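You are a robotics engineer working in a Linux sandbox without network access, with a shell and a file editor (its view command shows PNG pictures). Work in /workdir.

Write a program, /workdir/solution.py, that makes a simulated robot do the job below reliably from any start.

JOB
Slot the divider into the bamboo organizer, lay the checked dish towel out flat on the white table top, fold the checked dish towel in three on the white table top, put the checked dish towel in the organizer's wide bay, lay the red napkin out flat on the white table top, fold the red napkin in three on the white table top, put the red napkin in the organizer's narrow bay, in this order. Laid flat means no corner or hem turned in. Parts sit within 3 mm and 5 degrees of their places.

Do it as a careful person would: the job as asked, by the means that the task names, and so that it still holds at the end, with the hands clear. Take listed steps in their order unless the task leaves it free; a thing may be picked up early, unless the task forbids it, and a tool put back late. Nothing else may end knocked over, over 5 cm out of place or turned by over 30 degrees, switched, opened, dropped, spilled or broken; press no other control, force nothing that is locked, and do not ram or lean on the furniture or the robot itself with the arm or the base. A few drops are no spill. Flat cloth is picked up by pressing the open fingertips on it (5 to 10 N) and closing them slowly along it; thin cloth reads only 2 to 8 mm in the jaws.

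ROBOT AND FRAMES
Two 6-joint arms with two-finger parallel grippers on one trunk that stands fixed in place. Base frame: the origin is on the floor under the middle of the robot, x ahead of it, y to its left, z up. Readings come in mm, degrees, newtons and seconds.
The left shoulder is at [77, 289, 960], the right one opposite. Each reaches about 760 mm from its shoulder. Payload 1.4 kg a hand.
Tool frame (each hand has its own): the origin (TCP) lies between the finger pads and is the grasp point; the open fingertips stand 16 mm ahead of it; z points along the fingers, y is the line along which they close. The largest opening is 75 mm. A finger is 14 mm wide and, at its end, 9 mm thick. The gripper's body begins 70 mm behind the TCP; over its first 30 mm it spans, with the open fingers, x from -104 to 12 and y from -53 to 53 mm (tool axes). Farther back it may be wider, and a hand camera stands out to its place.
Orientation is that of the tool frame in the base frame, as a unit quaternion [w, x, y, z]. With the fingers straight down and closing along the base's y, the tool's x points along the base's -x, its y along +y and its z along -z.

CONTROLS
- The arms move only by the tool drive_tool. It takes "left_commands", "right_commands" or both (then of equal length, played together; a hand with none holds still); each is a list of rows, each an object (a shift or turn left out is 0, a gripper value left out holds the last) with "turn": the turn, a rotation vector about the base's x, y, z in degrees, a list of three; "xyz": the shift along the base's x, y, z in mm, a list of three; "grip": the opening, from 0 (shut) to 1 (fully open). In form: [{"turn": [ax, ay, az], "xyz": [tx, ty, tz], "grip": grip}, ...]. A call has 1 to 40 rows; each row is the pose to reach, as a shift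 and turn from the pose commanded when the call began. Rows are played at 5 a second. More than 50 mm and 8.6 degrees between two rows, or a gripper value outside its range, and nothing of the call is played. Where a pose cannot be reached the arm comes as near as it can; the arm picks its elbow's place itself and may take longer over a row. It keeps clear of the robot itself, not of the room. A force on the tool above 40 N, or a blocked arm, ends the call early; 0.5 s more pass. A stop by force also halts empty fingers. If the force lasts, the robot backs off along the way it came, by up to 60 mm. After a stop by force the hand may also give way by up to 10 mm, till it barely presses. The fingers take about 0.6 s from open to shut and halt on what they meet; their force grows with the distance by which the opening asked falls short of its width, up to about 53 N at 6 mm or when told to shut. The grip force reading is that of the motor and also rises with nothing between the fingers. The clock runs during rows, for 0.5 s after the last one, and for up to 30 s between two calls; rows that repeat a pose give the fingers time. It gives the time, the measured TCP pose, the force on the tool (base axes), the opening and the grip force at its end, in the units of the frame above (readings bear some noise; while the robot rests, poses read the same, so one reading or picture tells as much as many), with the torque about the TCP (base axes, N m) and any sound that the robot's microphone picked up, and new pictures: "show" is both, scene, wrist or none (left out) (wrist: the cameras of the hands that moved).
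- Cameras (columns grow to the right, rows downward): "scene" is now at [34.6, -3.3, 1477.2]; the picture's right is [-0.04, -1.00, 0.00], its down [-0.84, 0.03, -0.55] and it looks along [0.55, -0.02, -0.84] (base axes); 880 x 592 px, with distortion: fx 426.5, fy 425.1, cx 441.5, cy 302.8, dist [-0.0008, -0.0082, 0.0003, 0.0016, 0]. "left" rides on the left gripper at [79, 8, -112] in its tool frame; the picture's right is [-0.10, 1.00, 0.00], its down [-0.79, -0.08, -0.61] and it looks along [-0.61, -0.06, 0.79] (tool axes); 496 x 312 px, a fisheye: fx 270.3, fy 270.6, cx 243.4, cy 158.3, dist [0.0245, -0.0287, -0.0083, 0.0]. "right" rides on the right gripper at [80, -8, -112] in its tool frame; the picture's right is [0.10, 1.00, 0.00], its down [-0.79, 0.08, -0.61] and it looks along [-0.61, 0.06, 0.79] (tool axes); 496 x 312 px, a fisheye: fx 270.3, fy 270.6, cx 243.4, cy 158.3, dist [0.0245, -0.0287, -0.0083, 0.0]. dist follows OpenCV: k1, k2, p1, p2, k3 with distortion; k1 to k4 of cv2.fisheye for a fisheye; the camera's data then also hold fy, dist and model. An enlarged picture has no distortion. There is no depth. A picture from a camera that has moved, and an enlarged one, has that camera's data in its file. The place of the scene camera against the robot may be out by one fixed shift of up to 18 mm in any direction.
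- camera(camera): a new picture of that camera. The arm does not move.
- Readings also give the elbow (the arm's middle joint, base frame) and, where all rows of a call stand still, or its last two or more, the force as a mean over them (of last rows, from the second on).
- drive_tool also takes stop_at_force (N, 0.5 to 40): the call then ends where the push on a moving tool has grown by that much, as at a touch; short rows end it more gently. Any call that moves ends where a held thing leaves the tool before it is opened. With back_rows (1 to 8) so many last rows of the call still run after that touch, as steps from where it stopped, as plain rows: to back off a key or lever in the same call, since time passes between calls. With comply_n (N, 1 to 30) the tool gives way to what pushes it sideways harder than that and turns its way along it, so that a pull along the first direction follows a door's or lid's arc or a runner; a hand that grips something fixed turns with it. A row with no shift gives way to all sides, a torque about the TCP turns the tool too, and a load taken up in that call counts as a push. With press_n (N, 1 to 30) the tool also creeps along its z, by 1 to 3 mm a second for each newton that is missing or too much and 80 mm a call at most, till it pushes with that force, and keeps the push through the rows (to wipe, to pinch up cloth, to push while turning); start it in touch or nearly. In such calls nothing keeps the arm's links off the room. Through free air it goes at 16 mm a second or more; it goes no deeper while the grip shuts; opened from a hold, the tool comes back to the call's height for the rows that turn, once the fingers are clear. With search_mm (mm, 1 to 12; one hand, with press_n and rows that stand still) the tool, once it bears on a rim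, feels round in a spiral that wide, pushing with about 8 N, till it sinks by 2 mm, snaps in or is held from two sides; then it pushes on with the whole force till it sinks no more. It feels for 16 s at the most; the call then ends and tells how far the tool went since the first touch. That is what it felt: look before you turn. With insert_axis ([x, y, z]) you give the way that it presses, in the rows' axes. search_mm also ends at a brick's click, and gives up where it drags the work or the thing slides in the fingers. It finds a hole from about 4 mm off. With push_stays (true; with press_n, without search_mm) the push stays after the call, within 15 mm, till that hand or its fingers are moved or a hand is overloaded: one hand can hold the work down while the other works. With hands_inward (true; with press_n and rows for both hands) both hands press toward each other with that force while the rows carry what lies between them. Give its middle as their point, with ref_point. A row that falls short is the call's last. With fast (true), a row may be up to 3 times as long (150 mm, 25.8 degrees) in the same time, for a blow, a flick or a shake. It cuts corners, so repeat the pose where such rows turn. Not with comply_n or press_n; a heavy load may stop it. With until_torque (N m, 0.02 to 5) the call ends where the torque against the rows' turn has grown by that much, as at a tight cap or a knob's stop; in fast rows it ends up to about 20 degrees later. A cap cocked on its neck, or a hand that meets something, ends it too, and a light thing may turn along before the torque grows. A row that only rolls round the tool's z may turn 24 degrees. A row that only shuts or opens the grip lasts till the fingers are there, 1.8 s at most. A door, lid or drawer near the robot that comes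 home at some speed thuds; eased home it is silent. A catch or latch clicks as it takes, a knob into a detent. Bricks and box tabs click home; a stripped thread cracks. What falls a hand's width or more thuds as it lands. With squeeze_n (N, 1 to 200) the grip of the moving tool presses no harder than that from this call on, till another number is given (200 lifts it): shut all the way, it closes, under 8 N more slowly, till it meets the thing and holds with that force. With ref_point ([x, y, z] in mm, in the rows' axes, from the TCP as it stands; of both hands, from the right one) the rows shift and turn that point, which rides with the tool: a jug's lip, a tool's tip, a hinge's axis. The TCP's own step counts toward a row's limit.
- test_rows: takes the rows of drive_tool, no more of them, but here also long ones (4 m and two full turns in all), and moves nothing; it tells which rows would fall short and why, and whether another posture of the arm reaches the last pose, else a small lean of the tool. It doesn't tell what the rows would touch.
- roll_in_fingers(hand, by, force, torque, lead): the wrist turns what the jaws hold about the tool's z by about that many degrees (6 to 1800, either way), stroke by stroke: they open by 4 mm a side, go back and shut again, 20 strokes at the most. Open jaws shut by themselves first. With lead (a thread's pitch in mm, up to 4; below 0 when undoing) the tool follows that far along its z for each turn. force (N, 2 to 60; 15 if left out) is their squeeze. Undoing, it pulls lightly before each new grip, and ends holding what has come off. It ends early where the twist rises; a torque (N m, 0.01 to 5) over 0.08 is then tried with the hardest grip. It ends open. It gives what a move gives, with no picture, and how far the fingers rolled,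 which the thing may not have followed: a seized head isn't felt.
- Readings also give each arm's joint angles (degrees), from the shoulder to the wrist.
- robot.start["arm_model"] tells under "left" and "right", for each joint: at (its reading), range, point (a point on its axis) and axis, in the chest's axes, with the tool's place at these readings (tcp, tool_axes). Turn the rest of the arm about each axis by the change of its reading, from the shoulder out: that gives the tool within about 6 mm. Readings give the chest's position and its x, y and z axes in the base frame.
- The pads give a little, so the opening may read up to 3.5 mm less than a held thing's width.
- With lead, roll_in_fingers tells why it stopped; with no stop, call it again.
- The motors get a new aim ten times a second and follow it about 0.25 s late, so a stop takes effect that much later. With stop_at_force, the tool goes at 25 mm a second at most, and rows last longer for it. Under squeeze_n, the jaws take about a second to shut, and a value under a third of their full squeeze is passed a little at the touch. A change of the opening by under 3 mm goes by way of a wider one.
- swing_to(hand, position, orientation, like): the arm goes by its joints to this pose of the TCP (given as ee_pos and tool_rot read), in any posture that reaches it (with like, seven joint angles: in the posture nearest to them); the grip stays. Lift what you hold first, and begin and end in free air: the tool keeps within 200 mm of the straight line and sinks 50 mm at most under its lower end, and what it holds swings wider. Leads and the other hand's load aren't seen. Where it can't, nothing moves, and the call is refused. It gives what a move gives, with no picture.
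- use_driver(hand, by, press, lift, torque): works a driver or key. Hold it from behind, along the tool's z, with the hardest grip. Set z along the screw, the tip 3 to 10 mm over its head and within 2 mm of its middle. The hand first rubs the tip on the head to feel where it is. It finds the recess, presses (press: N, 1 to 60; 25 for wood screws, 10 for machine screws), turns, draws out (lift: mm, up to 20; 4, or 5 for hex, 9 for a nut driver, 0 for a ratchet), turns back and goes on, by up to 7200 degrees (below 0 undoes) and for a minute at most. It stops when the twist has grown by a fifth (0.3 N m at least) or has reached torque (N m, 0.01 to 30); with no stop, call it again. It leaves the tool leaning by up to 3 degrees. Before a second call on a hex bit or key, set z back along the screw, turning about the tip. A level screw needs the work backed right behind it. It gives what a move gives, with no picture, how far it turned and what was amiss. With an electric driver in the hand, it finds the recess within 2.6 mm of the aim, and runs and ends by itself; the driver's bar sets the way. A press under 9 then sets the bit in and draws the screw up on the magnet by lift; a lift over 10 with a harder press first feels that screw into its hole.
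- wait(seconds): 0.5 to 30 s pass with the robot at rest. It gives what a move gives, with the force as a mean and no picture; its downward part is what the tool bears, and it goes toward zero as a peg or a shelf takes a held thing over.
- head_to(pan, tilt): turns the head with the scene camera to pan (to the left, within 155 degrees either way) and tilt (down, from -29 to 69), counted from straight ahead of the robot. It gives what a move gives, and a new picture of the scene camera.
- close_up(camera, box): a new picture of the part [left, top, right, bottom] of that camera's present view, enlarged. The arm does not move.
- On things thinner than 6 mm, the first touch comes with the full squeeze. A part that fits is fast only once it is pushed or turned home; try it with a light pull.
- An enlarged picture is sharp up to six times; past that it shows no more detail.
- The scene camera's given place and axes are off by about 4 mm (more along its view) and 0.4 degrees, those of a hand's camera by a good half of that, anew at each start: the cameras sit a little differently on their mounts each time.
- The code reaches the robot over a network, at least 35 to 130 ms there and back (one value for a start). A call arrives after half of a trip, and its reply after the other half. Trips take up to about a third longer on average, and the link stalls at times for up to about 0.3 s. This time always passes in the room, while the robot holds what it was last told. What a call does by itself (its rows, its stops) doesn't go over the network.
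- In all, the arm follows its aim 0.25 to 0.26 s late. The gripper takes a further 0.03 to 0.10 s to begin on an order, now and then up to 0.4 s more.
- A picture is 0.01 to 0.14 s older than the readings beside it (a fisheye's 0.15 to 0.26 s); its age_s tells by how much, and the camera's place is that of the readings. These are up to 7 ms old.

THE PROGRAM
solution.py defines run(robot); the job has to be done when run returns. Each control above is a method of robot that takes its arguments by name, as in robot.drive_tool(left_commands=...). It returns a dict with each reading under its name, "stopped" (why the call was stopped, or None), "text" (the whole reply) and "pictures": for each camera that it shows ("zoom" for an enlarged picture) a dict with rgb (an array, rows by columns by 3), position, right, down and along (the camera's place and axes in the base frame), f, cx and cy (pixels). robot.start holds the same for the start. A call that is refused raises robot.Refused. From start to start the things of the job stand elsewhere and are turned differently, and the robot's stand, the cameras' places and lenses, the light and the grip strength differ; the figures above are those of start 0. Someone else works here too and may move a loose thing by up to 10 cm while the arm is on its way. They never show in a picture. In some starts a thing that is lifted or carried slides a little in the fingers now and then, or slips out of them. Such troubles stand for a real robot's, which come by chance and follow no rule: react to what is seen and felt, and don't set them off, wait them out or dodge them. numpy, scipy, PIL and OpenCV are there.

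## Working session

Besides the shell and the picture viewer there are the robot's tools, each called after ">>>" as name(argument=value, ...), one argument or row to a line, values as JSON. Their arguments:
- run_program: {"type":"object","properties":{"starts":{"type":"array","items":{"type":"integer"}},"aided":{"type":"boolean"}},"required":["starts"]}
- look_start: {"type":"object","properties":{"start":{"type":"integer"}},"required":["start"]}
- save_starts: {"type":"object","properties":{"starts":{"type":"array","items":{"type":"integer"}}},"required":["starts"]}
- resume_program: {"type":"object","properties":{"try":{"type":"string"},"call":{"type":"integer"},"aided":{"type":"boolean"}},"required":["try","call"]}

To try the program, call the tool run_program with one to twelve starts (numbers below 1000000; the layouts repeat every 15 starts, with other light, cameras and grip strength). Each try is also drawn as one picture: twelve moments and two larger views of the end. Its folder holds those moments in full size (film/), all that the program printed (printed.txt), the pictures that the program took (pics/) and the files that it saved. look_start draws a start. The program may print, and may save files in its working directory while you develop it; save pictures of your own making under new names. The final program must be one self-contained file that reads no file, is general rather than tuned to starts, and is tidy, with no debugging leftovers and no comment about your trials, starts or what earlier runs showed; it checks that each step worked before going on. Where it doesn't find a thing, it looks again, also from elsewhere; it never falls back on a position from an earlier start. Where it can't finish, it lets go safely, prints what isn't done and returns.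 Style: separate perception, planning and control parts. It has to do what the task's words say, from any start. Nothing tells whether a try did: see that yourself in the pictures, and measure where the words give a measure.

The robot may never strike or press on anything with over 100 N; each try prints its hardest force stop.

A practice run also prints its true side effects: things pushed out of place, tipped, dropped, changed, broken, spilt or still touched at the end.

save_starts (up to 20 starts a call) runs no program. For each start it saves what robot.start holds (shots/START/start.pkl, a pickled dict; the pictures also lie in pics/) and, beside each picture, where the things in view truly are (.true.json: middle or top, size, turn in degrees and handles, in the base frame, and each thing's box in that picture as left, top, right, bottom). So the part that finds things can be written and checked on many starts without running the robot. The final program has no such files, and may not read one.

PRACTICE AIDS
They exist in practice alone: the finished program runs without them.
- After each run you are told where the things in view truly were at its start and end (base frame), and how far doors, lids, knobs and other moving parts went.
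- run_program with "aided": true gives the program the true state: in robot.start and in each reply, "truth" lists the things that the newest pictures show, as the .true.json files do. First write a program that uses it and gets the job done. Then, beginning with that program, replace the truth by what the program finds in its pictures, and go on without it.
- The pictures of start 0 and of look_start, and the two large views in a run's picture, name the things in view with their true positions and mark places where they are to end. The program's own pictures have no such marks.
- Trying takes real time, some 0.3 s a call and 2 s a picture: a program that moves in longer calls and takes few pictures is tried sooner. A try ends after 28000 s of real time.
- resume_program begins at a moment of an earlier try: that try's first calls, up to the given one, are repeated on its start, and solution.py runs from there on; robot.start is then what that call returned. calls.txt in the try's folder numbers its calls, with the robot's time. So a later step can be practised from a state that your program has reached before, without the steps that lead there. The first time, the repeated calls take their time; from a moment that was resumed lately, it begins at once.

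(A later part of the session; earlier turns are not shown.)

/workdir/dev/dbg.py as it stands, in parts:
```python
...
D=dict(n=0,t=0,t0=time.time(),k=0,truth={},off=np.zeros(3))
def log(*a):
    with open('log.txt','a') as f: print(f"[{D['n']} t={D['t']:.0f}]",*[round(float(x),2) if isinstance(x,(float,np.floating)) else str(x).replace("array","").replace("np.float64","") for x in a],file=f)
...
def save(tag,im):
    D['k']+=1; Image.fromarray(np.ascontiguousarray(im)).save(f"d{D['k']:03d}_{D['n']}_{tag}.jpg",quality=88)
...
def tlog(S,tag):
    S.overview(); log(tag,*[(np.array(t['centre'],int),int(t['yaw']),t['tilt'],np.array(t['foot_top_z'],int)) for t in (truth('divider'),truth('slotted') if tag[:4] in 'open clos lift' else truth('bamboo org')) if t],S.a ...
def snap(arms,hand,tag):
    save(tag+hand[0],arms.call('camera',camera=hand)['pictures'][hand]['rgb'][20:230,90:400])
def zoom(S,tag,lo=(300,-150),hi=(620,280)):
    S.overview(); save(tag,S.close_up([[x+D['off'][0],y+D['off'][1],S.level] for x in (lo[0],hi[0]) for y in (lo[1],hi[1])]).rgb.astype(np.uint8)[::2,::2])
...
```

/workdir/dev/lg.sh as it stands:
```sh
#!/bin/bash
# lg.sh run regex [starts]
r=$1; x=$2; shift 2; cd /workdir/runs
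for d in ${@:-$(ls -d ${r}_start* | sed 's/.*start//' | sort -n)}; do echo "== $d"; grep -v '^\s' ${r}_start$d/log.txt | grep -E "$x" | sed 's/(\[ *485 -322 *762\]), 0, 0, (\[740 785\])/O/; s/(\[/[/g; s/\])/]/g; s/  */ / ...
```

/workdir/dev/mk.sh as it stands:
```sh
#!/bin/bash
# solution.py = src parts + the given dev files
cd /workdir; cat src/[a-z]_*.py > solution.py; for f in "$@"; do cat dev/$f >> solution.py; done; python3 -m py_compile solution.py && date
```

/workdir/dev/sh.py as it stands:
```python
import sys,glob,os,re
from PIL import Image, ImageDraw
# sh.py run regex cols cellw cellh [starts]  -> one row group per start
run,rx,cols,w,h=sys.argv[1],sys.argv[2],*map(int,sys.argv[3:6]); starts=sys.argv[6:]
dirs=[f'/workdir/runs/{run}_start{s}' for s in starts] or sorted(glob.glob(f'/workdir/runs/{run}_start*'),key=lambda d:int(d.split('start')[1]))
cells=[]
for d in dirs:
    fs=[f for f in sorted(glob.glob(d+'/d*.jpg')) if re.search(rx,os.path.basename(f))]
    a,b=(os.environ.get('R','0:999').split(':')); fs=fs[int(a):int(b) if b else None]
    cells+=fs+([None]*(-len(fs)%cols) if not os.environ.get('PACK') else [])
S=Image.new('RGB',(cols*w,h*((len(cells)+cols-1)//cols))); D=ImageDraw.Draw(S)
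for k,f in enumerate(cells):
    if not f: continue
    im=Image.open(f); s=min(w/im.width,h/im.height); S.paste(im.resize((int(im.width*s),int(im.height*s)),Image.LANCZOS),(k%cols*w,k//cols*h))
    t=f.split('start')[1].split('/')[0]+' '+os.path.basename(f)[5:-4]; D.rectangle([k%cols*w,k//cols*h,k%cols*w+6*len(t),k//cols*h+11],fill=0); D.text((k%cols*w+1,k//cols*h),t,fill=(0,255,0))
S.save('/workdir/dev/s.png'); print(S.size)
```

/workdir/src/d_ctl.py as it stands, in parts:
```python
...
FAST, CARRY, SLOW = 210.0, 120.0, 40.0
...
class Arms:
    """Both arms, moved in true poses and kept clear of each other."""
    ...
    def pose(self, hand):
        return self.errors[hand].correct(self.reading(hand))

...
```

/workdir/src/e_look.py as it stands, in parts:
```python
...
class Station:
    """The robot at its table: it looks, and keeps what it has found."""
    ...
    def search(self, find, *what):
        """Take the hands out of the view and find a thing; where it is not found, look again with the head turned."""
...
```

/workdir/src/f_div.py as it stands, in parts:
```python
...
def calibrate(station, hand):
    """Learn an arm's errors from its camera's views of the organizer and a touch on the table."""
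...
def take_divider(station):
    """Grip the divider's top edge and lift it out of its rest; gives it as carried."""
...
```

View /workdir/dev/s.png

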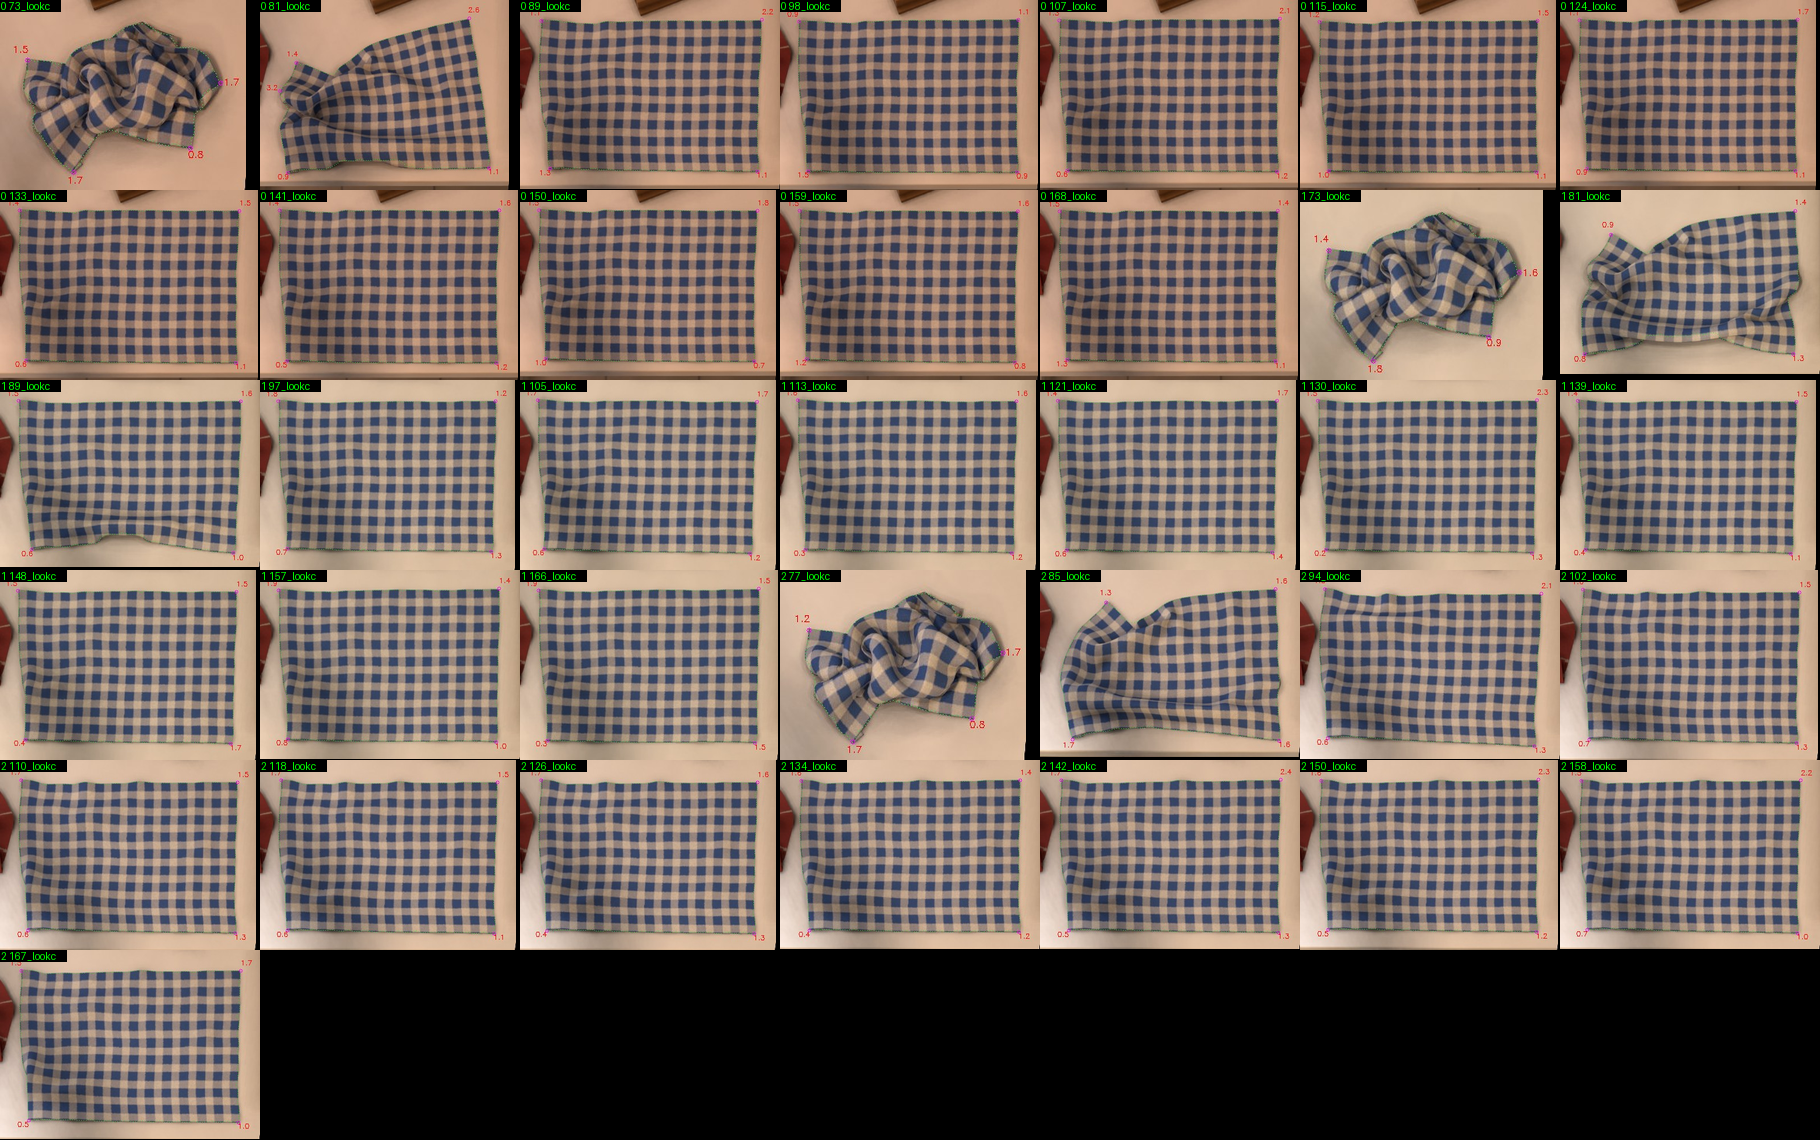

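```bash
cd /workdir; ls runs/033_start0/pics | grep zoom.png | tail -2; tail -8 runs/033_start3/calls.txt; cat runs/033_start3/printed.txt | head; python3 -c "
from PIL import Image
import glob
a=Image.open(sorted(glob.glob('runs/033_start0/pics/*zoom.png'))[-1]); fs=sorted(glob.glob('runs/033_start3/film/*')); print(fs, Image.open(fs[0]).size)
S=Image.new('RGB',(1760,1000)); S.paste(a,(0,0))
b=Image.open('runs/033_start3/film.png'); print(b.size); s=min(880/b.width,1000/b.height); S.paste(b.resize((int(b.width*s),int(b.height*s)),Image.LANCZOS),(880,0))
S.save('dev/s.png')"
```

```text
186_zoom.png
196_zoom.png
24 33.4 s drive_tool
25 33.5 s camera
26 33.7 s close_up
27 39.5 s drive_tool
28 41.9 s drive_tool
29 43.1 s drive_tool
30 51.0 s drive_tool
31 53.8 s drive_tool
EXC
['runs/033_start3/film/00_0s.png', 'runs/033_start3/film/01_3s.png', 'runs/033_start3/film/02_3s.png', 'runs/033_start3/film/03_4s.png', 'runs/033_start3/film/04_10s.png', 'runs/033_start3/film/05_17s.png', 'runs/033_start3/film/06_24s.png', 'runs/033_start3/film/07_30s.png', 'runs/033_start3/film/08_33s.png', 'runs/033_start3/film/09_40s.png', 'runs/033_start3/film/10_51s.png', 'runs/033_start3/film/11_54s.png'] (640, 400)
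(1280, 1000)
```

View /workdir/dev/s.png

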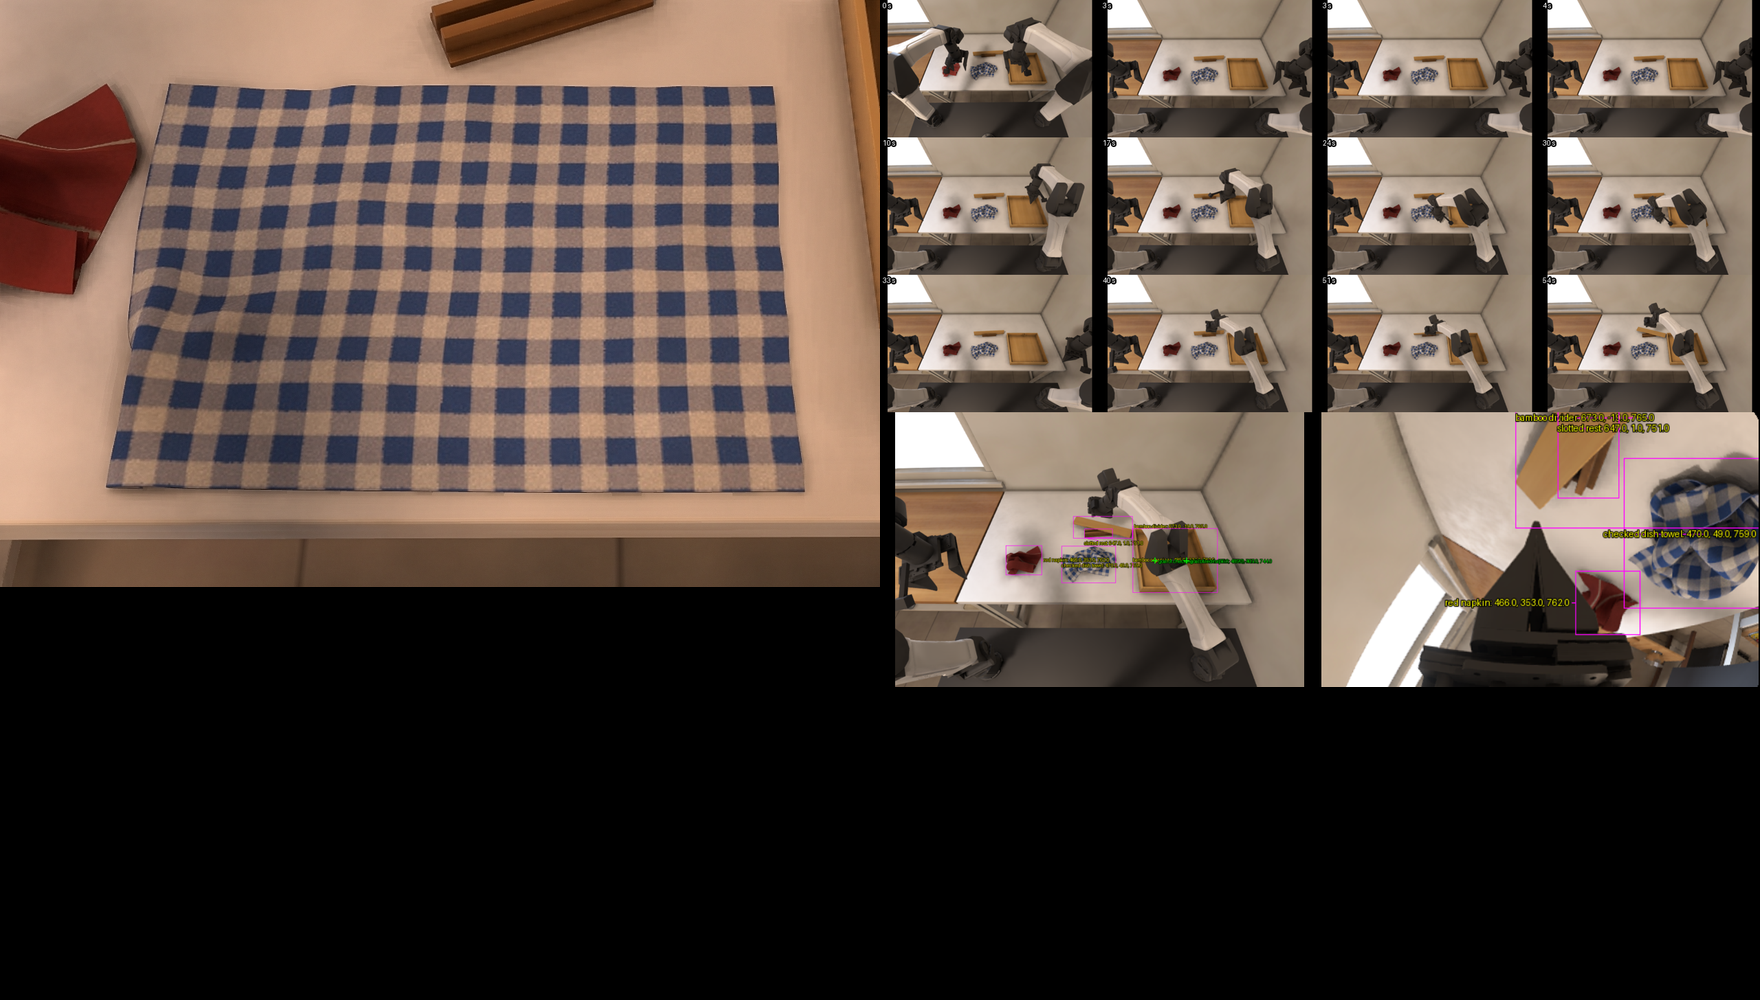

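```bash
cd /workdir; cat > dev/y3.py <<'E'
_move=Arms.move
def move(self,ways,speed=FAST,*a,**k):
    if isinstance(speed,list) and speed[0]==25:
        S=D['S']; tlog(S,'closed'); snap(self,'right','closed'); log(self.pose('right').tip-D['off'],self.state['right_finger_force'])
        try: _move(self,ways,speed,*a,**k)
        finally: tlog(S,'lifted'); snap(self,'right','lifted')
        return
    return _move(self,ways,speed,*a,**k)
Arms.move=move
@guarded
def run(robot):
    S=D['S']=Station(robot); A=S.arms; S.search(S.survey); calibrate(S,'right'); take_divider(S)
E
dev/mk.sh dbg.py y3.py; python3 -c "
from PIL import Image
import glob
fs=sorted(glob.glob('runs/033_start0/pics/*zoom.png')); print(fs[:9])
S=Image.new('RGB',(1760,587))
for k,f in enumerate(fs[-12:-10]): S.paste(Image.open(f),(880*k,0))
S.save('dev/s.png')"
```

```text
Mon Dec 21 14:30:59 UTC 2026
['runs/033_start0/pics/004_zoom.png', 'runs/033_start0/pics/006_zoom.png', 'runs/033_start0/pics/029_zoom.png', 'runs/033_start0/pics/046_zoom.png', 'runs/033_start0/pics/060_zoom.png', 'runs/033_start0/pics/061_zoom.png', 'runs/033_start0/pics/064_zoom.png', 'runs/033_start0/pics/088_zoom.png', 'runs/033_start0/pics/098_zoom.png']
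```

>>> run_program(
  starts=[3,18,33,48],
  aided=true,
)

```text
start 3: the program ran to its end; ended at 55 s after 35 calls; force stops 0; side effects: linen divider is still touched; picture: runs/034_start3/film.png
truly, at the start (base frame, mm): bamboo divider middle [653.0, 1.0, 772.0], turned -86.0 degrees; checked dish towel middle [470.0, 49.0, 759.0]; white table top top [635.0, -22.0, 740.0], turned 90.0 degrees; organizer's wide bay top [485.0, -261.0, 744.0], turned 0.0 degrees; red napkin middle [466.0, 353.0, 762.0]; organizer's narrow bay top [485.0, -407.0, 744.0], turned 0.0 degrees; bamboo organizer middle [485.0, -322.0, 762.0], turned 0.0 degrees; slotted rest middle [653.0, 1.0, 751.0], turned -86.0 degrees
truly, at the end (base frame, mm): bamboo divider middle [635.0, 2.0, 873.0], turned -86.0 degrees; checked dish towel middle [470.0, 49.0, 759.0]; white table top top [635.0, -22.0, 740.0], turned 90.0 degrees; organizer's wide bay top [485.0, -261.0, 744.0], turned 0.0 degrees; red napkin middle [466.0, 353.0, 762.0]; organizer's narrow bay top [485.0, -407.0, 744.0], turned 0.0 degrees; slotted rest middle [645.0, 2.0, 751.0], turned -86.0 degrees; bamboo organizer middle [485.0, -322.0, 762.0], turned 0.0 degrees

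start 18: the program ran to its end; ended at 57 s after 35 calls; force stops 0; side effects: linen divider is still touched; picture: runs/034_start18/film.png
truly, at the start (base frame, mm): bamboo divider middle [653.0, 1.0, 772.0], turned -86.0 degrees; checked dish towel middle [470.0, 49.0, 759.0]; white table top top [635.0, -22.0, 740.0], turned 90.0 degrees; organizer's wide bay top [485.0, -261.0, 744.0], turned 0.0 degrees; red napkin middle [466.0, 353.0, 762.0]; organizer's narrow bay top [485.0, -407.0, 744.0], turned 0.0 degrees; bamboo organizer middle [485.0, -322.0, 762.0], turned 0.0 degrees; slotted rest middle [653.0, 1.0, 751.0], turned -86.0 degrees
truly, at the end (base frame, mm): bamboo divider middle [634.0, -1.0, 876.0], turned -86.0 degrees; checked dish towel middle [470.0, 49.0, 759.0]; white table top top [635.0, -22.0, 740.0], turned 90.0 degrees; organizer's wide bay top [485.0, -261.0, 744.0], turned 0.0 degrees; red napkin middle [466.0, 353.0, 762.0]; organizer's narrow bay top [485.0, -407.0, 744.0], turned 0.0 degrees; slotted rest middle [646.0, 0.0, 751.0], turned -87.0 degrees; bamboo organizer middle [485.0, -322.0, 762.0], turned 0.0 degrees

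start 33: the program ran to its end; ended at 54 s after 35 calls; force stops 0; side effects: linen divider is still touched; picture: runs/034_start33/film.png
truly, at the start (base frame, mm): bamboo divider middle [653.0, 1.0, 772.0], turned -86.0 degrees; checked dish towel middle [470.0, 49.0, 759.0]; white table top top [635.0, -22.0, 740.0], turned 90.0 degrees; organizer's wide bay top [485.0, -261.0, 744.0], turned 0.0 degrees; red napkin middle [466.0, 353.0, 762.0]; organizer's narrow bay top [485.0, -407.0, 744.0], turned 0.0 degrees; bamboo organizer middle [485.0, -322.0, 762.0], turned 0.0 degrees; slotted rest middle [653.0, 1.0, 751.0], turned -86.0 degrees
truly, at the end (base frame, mm): bamboo divider middle [634.0, -1.0, 868.0], turned -87.0 degrees; checked dish towel middle [470.0, 49.0, 759.0]; white table top top [635.0, -22.0, 740.0], turned 90.0 degrees; organizer's wide bay top [485.0, -261.0, 744.0], turned 0.0 degrees; red napkin middle [466.0, 353.0, 762.0]; organizer's narrow bay top [485.0, -407.0, 744.0], turned 0.0 degrees; slotted rest middle [645.0, 0.0, 751.0], turned -87.0 degrees; bamboo organizer middle [485.0, -322.0, 762.0], turned 0.0 degrees

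start 48: the program ran to its end; ended at 57 s after 34 calls; force stops 0; side effects: linen divider is still touched; picture: runs/034_start48/film.png
truly, at the start (base frame, mm): bamboo divider middle [653.0, 1.0, 772.0], turned -86.0 degrees; checked dish towel middle [470.0, 49.0, 759.0]; white table top top [635.0, -22.0, 740.0], turned 90.0 degrees; organizer's wide bay top [485.0, -261.0, 744.0], turned 0.0 degrees; red napkin middle [466.0, 353.0, 762.0]; organizer's narrow bay top [485.0, -407.0, 744.0], turned 0.0 degrees; bamboo organizer middle [485.0, -322.0, 762.0], turned 0.0 degrees; slotted rest middle [653.0, 1.0, 751.0], turned -86.0 degrees
truly, at the end (base frame, mm): bamboo divider middle [642.0, 0.0, 856.0], turned -88.0 degrees; checked dish towel middle [470.0, 49.0, 759.0]; white table top top [635.0, -22.0, 740.0], turned 90.0 degrees; organizer's wide bay top [485.0, -261.0, 744.0], turned 0.0 degrees; red napkin middle [466.0, 353.0, 762.0]; organizer's narrow bay top [485.0, -407.0, 744.0], turned 0.0 degrees; slotted rest middle [650.0, 0.0, 751.0], turned -86.0 degrees; bamboo organizer middle [485.0, -322.0, 762.0], turned 0.0 degrees
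```

View /workdir/dev/s.png

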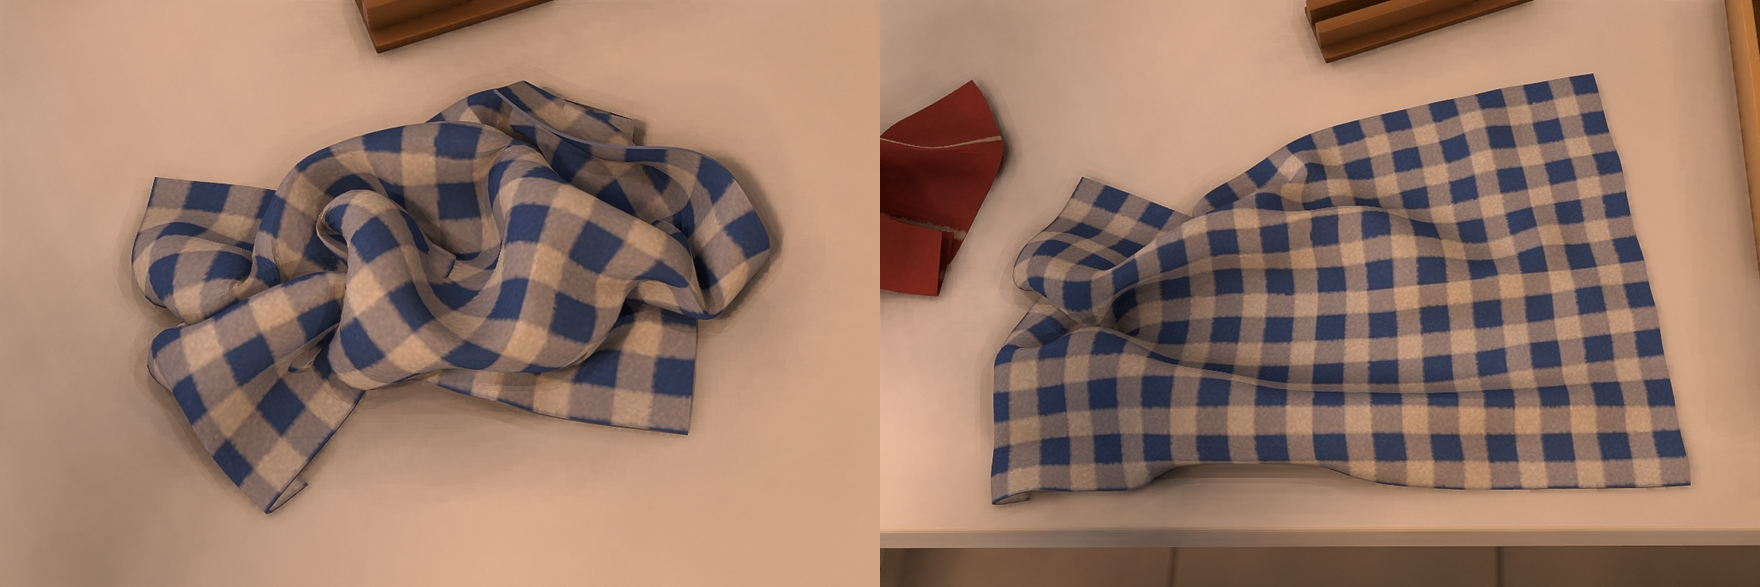

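```bash
cd /workdir; W=200 dev/lg.sh 034 'closed|lifted|\] \[|SETB'; W=200 dev/lg.sh 026 'look che|slide|w.: ' 3 7 0 1| head -48
```

```text
== 3
[31 t=52] closed ([637, 1, 777], -86, 25, [751, 803]) ([646, 2, 757], -86, 18, [740, 774]) [-3.3 -1.2 -0.2] 7.9
[32 t=52] [637. -1. 778.] 9.6
[34 t=55] lifted ([635, 2, 873], -86, 26, [848, 899]) ([645, 2, 751], -86, 0, [740, 762]) [ 6.6 2.5 -0.5] 7.9
== 18
[31 t=53] closed ([640, 1, 777], -86, 26, [751, 803]) ([649, 2, 757], -86, 18, [740, 775]) [-2.9 -1.3 1. ] 7.8
[32 t=53] [635.4 -0.1 779.3] 20.5
[34 t=56] lifted ([634, -1, 876], -86, 26, [850, 902]) ([646, 0, 751], -87, 0, [740, 762]) [-4.4 -2.6 -1.5] 7.8
== 33
[31 t=50] closed ([643, 2, 776], -87, 23, [750, 801]) ([650, 2, 756], -87, 14, [740, 772]) [3.1 1.4 3.4] 7.5
[32 t=50] [642.8 -9.1 780.3] 30.3
[34 t=53] lifted ([634, -1, 868], -87, 23, [842, 895]) ([645, 0, 751], -87, 0, [740, 762]) [4.8 1.1 0.9] 7.5
== 48
[30 t=54] closed ([647, 3, 776], -87, 23, [750, 802]) ([654, 3, 756], -87, 14, [740, 772]) [3.2 1.5 1.6] 7.7
[31 t=54] [643.1 4. 786.9] 20.6
[33 t=56] lifted ([642, 0, 856], -88, 25, [829, 883]) ([650, 0, 751], -86, 0, [740, 762]) [ 5.7 2.1 -0.4] 7.7
== 3
[56 t=89] RES {'an': 1, 'roll': -1, 'h': 'l', 'w': 46, 'pitch': 24, 'press': 7, 'first': None, 'level': 0, 'ok': 1, 'open': 1.8, 'o0': 2.0, 'F': 8.2, 'lever': [21], 'like': 0.96}
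== 7
[55 t=89] RES {'an': 1, 'roll': -1, 'h': 'l', 'w': 46, 'pitch': 24, 'press': 7, 'first': None, 'level': 0, 'ok': 0, 'open': 0.2, 'o0': 0.2, 'F': 0.0, 'lever': [1], 'like': 0.97}
[65 t=103] RES {'an': 1, 'roll': np.float64(-2.2), 'n': 1, 'h': 'l', 'w': 46, 'pitch': 24, 'press': 7, 'first': None, 'level': 0, 'ok': 1, 'open': 1.9, 'o0': 1.9, 'F': 43.4, 'lever': [-22], 'like': 0.
== 0
[55 t=91] RES {'an': 1, 'roll': -1, 'h': 'l', 'w': 46, 'pitch': 24, 'press': 7, 'first': None, 'level': 0, 'ok': 1, 'open': 1.6, 'o0': 1.6, 'F': 13.2, 'lever': [23], 'like': 0.96}
== 1
[55 t=101] RES {'an': 0, 'roll': 0, 'h': 'l', 'w': 50, 'pitch': 24, 'press': 7, 'first': None, 'level': 0, 'ok': 1, 'open': 1.8, 'o0': 1.8, 'F': 9.2, 'lever': [-23], 'like': 0.87}
```

```bash
cd /workdir; PACK=1 python3 dev/sh.py 034 'closed|lifted' 4 420 285; ls runs | sed 's/_start.*//' | uniq -c | tail -12; grep -l "slide" runs/02*/log.txt | head -20
```

```text
(1680, 570)
      1 023
      1 024
      1 025
     12 026
      4 027
      6 028
     12 029
      8 030
      8 031
      8 032
      4 033
      4 034
runs/027_start0/log.txt
runs/027_start1/log.txt
runs/027_start2/log.txt
runs/027_start3/log.txt
```

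View /workdir/dev/s.png

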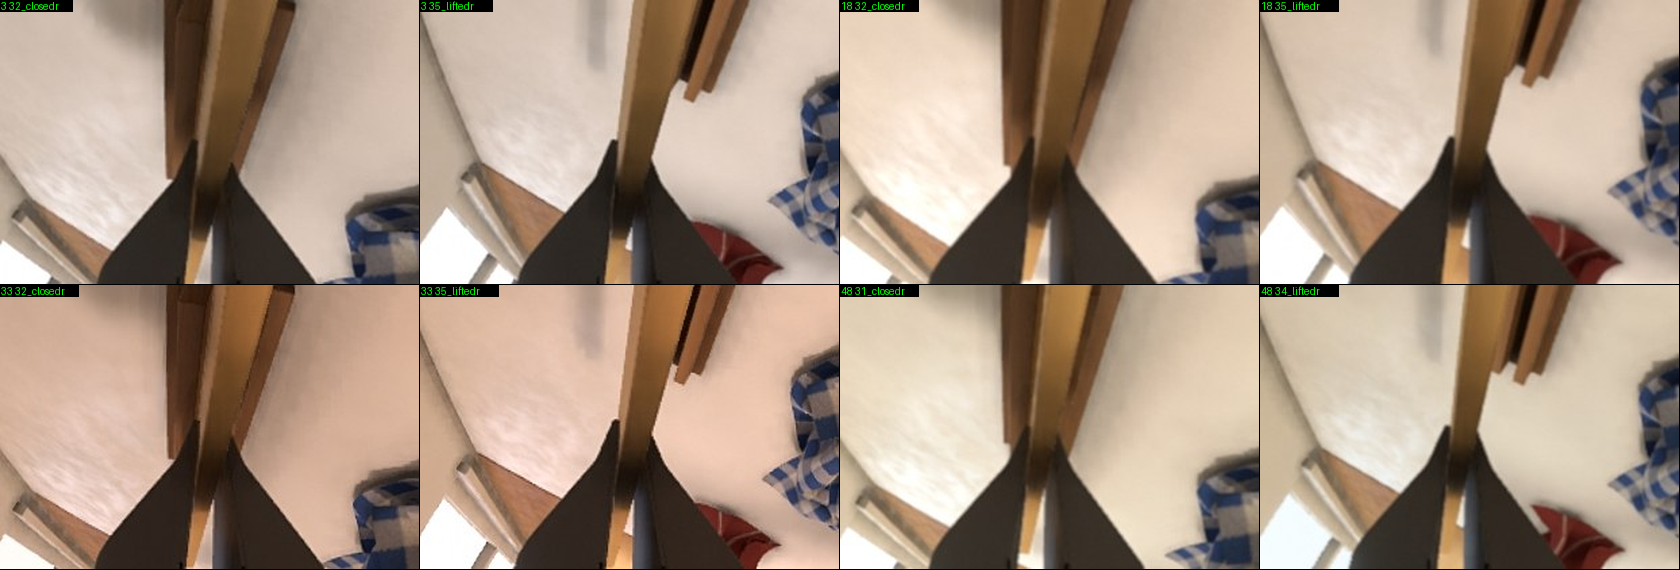

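```bash
cd /workdir; W=190 dev/lg.sh 027 'look che|slide|w.: ' 0 3 | grep -v napk | cut -c1-190 | awk '/==/{n=0} n++<13'; R=0:6 python3 dev/sh.py 027 'look' 6 300 220
```

```text
== 0
[42 t=62] {'w': 0, 'F': 5, 'v': 50, 'pitch': 10}
[44 t=62] look che cover 0.29 c [469.9 54.4] sides [246.9 169.7] yaw -78.33 | true [[371, 108, 741], [403, -45, 741], [545, -16, 748], [517, 165, 743]] 799.0
[47 t=72] slide right [418. -21.] [ 320. -111.] dz 3.28 3.51 err [12.2 9.1] F [3. 2.2 7.4] None
[51 t=76] look che cover 0.55 c [425.6 19.7] sides [307.2 264.5] yaw -81.47 | true [[365, 124, 743], [314, -128, 741], [576, -115, 741], [515, 165, 742]] 795.0
[54 t=86] slide left [386. 135.] [320. 244.] dz 2.94 1.31 err [ 9.5 -7.2] F [ 1. -1.8 6.5] None
[58 t=90] look che cover 0.74 c [435. 82.1] sides [367.5 266. ] yaw 88.03 | true [[309, 229, 741], [298, -100, 741], [564, -111, 741], [506, 216, 741]] 774.0
[61 t=98] slide left [519. 193.] [548. 244.] dz 2.08 2.13 err [ 0.3 -3.9] F [-5.8 -0.4 4.6] None
[65 t=103] look che cover 0.81 c [432.5 87.7] sides [377.4 266. ] yaw 88.89 | true [[298, -99, 741], [564, -111, 741], [570, 231, 743], [321, 236, 741]] 773.0
[68 t=111] slide right [314. -76.] [ 320. -111.] dz 3.88 3.42 err [2.2 6. ] F [0.7 2.1 6.8] None
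[72 t=115] look che cover 0.87 c [427. 74.9] sides [380.1 265.8] yaw -86.95 | true [[302, 212, 741], [306, -128, 741], [571, -116, 741], [551, 242, 744]] 773.0
[76 t=124] slide left [319. 217.] [320. 244.] dz 1.83 1.48 err [-0.2 -5.6] F [ 0.8 -2.2 7. ] None
[80 t=128] look che cover 0.88 c [427.7 81. ] sides [378.8 266.1] yaw -88.94 | true [[304, 231, 741], [300, -116, 741], [566, -116, 741], [556, 242, 744]] 772.0
== 3
[42 t=58] {'w': 0, 'F': 3, 'v': 80, 'pitch': 25}
[44 t=58] look che cover 0.29 c [471.7 52.6] sides [245.7 170.4] yaw -77.68 | true [[371, 108, 741], [403, -46, 741], [545, -16, 748], [517, 165, 743]] 799.0
[47 t=66] slide right [420. -22.] [ 322. -113.] dz 5.98 4.67 err [14.8 11.4] F [2. 2.1 5.2] None
[51 t=71] look che cover 0.55 c [428.6 18.1] sides [309.9 264.5] yaw -83.41 | true [[365, 124, 743], [311, -130, 741], [575, -121, 741], [516, 165, 742]] 795.0
[54 t=79] slide left [389. 134.] [322. 243.] dz 3.47 2.38 err [14.4 -7.5] F [ 0.6 -1.7 5.3] None
[58 t=83] look che cover 0.78 c [439.9 57.5] sides [360.3 266.1] yaw 88.68 | true [[311, 229, 741], [303, -124, 741], [569, -130, 741], [529, 176, 746]] 775.0
[61 t=90] slide left [512. 181.] [550. 243.] dz 1.85 1.99 err [ 3.3 -2.2] F [-3.3 -0.2 2.9] None
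[65 t=95] look che cover 0.92 c [435.5 67.7] sides [383. 264.] yaw 89.84 | true [[307, 229, 741], [302, -123, 741], [567, -133, 741], [564, 247, 745]] 772.0
[68 t=101] slide left [323. 226.] [322. 243.] dz 2.68 3.12 err [ 3. -2.3] F [ 0.5 -0.6 2.9] None
[72 t=105] look che cover 0.98 c [436.5 69.3] sides [382.7 265.2] yaw 89.07 | true [[311, 241, 741], [301, -126, 741], [565, -134, 741], [564, 247, 745]] 757.0
[75 t=111] slide left [326. 236.] [322. 243.] dz 2.86 3.49 err [ 3. -1.2] F [ 0.9 -1.5 0.2] None
[79 t=115] look che cover 0.99 c [434.5 70.2] sides [382. 265.3] yaw 89.04 | true [[309, 243, 741], [299, -123, 741], [562, -133, 741], [565, 248, 745]] 758.0
(1800, 880)
```

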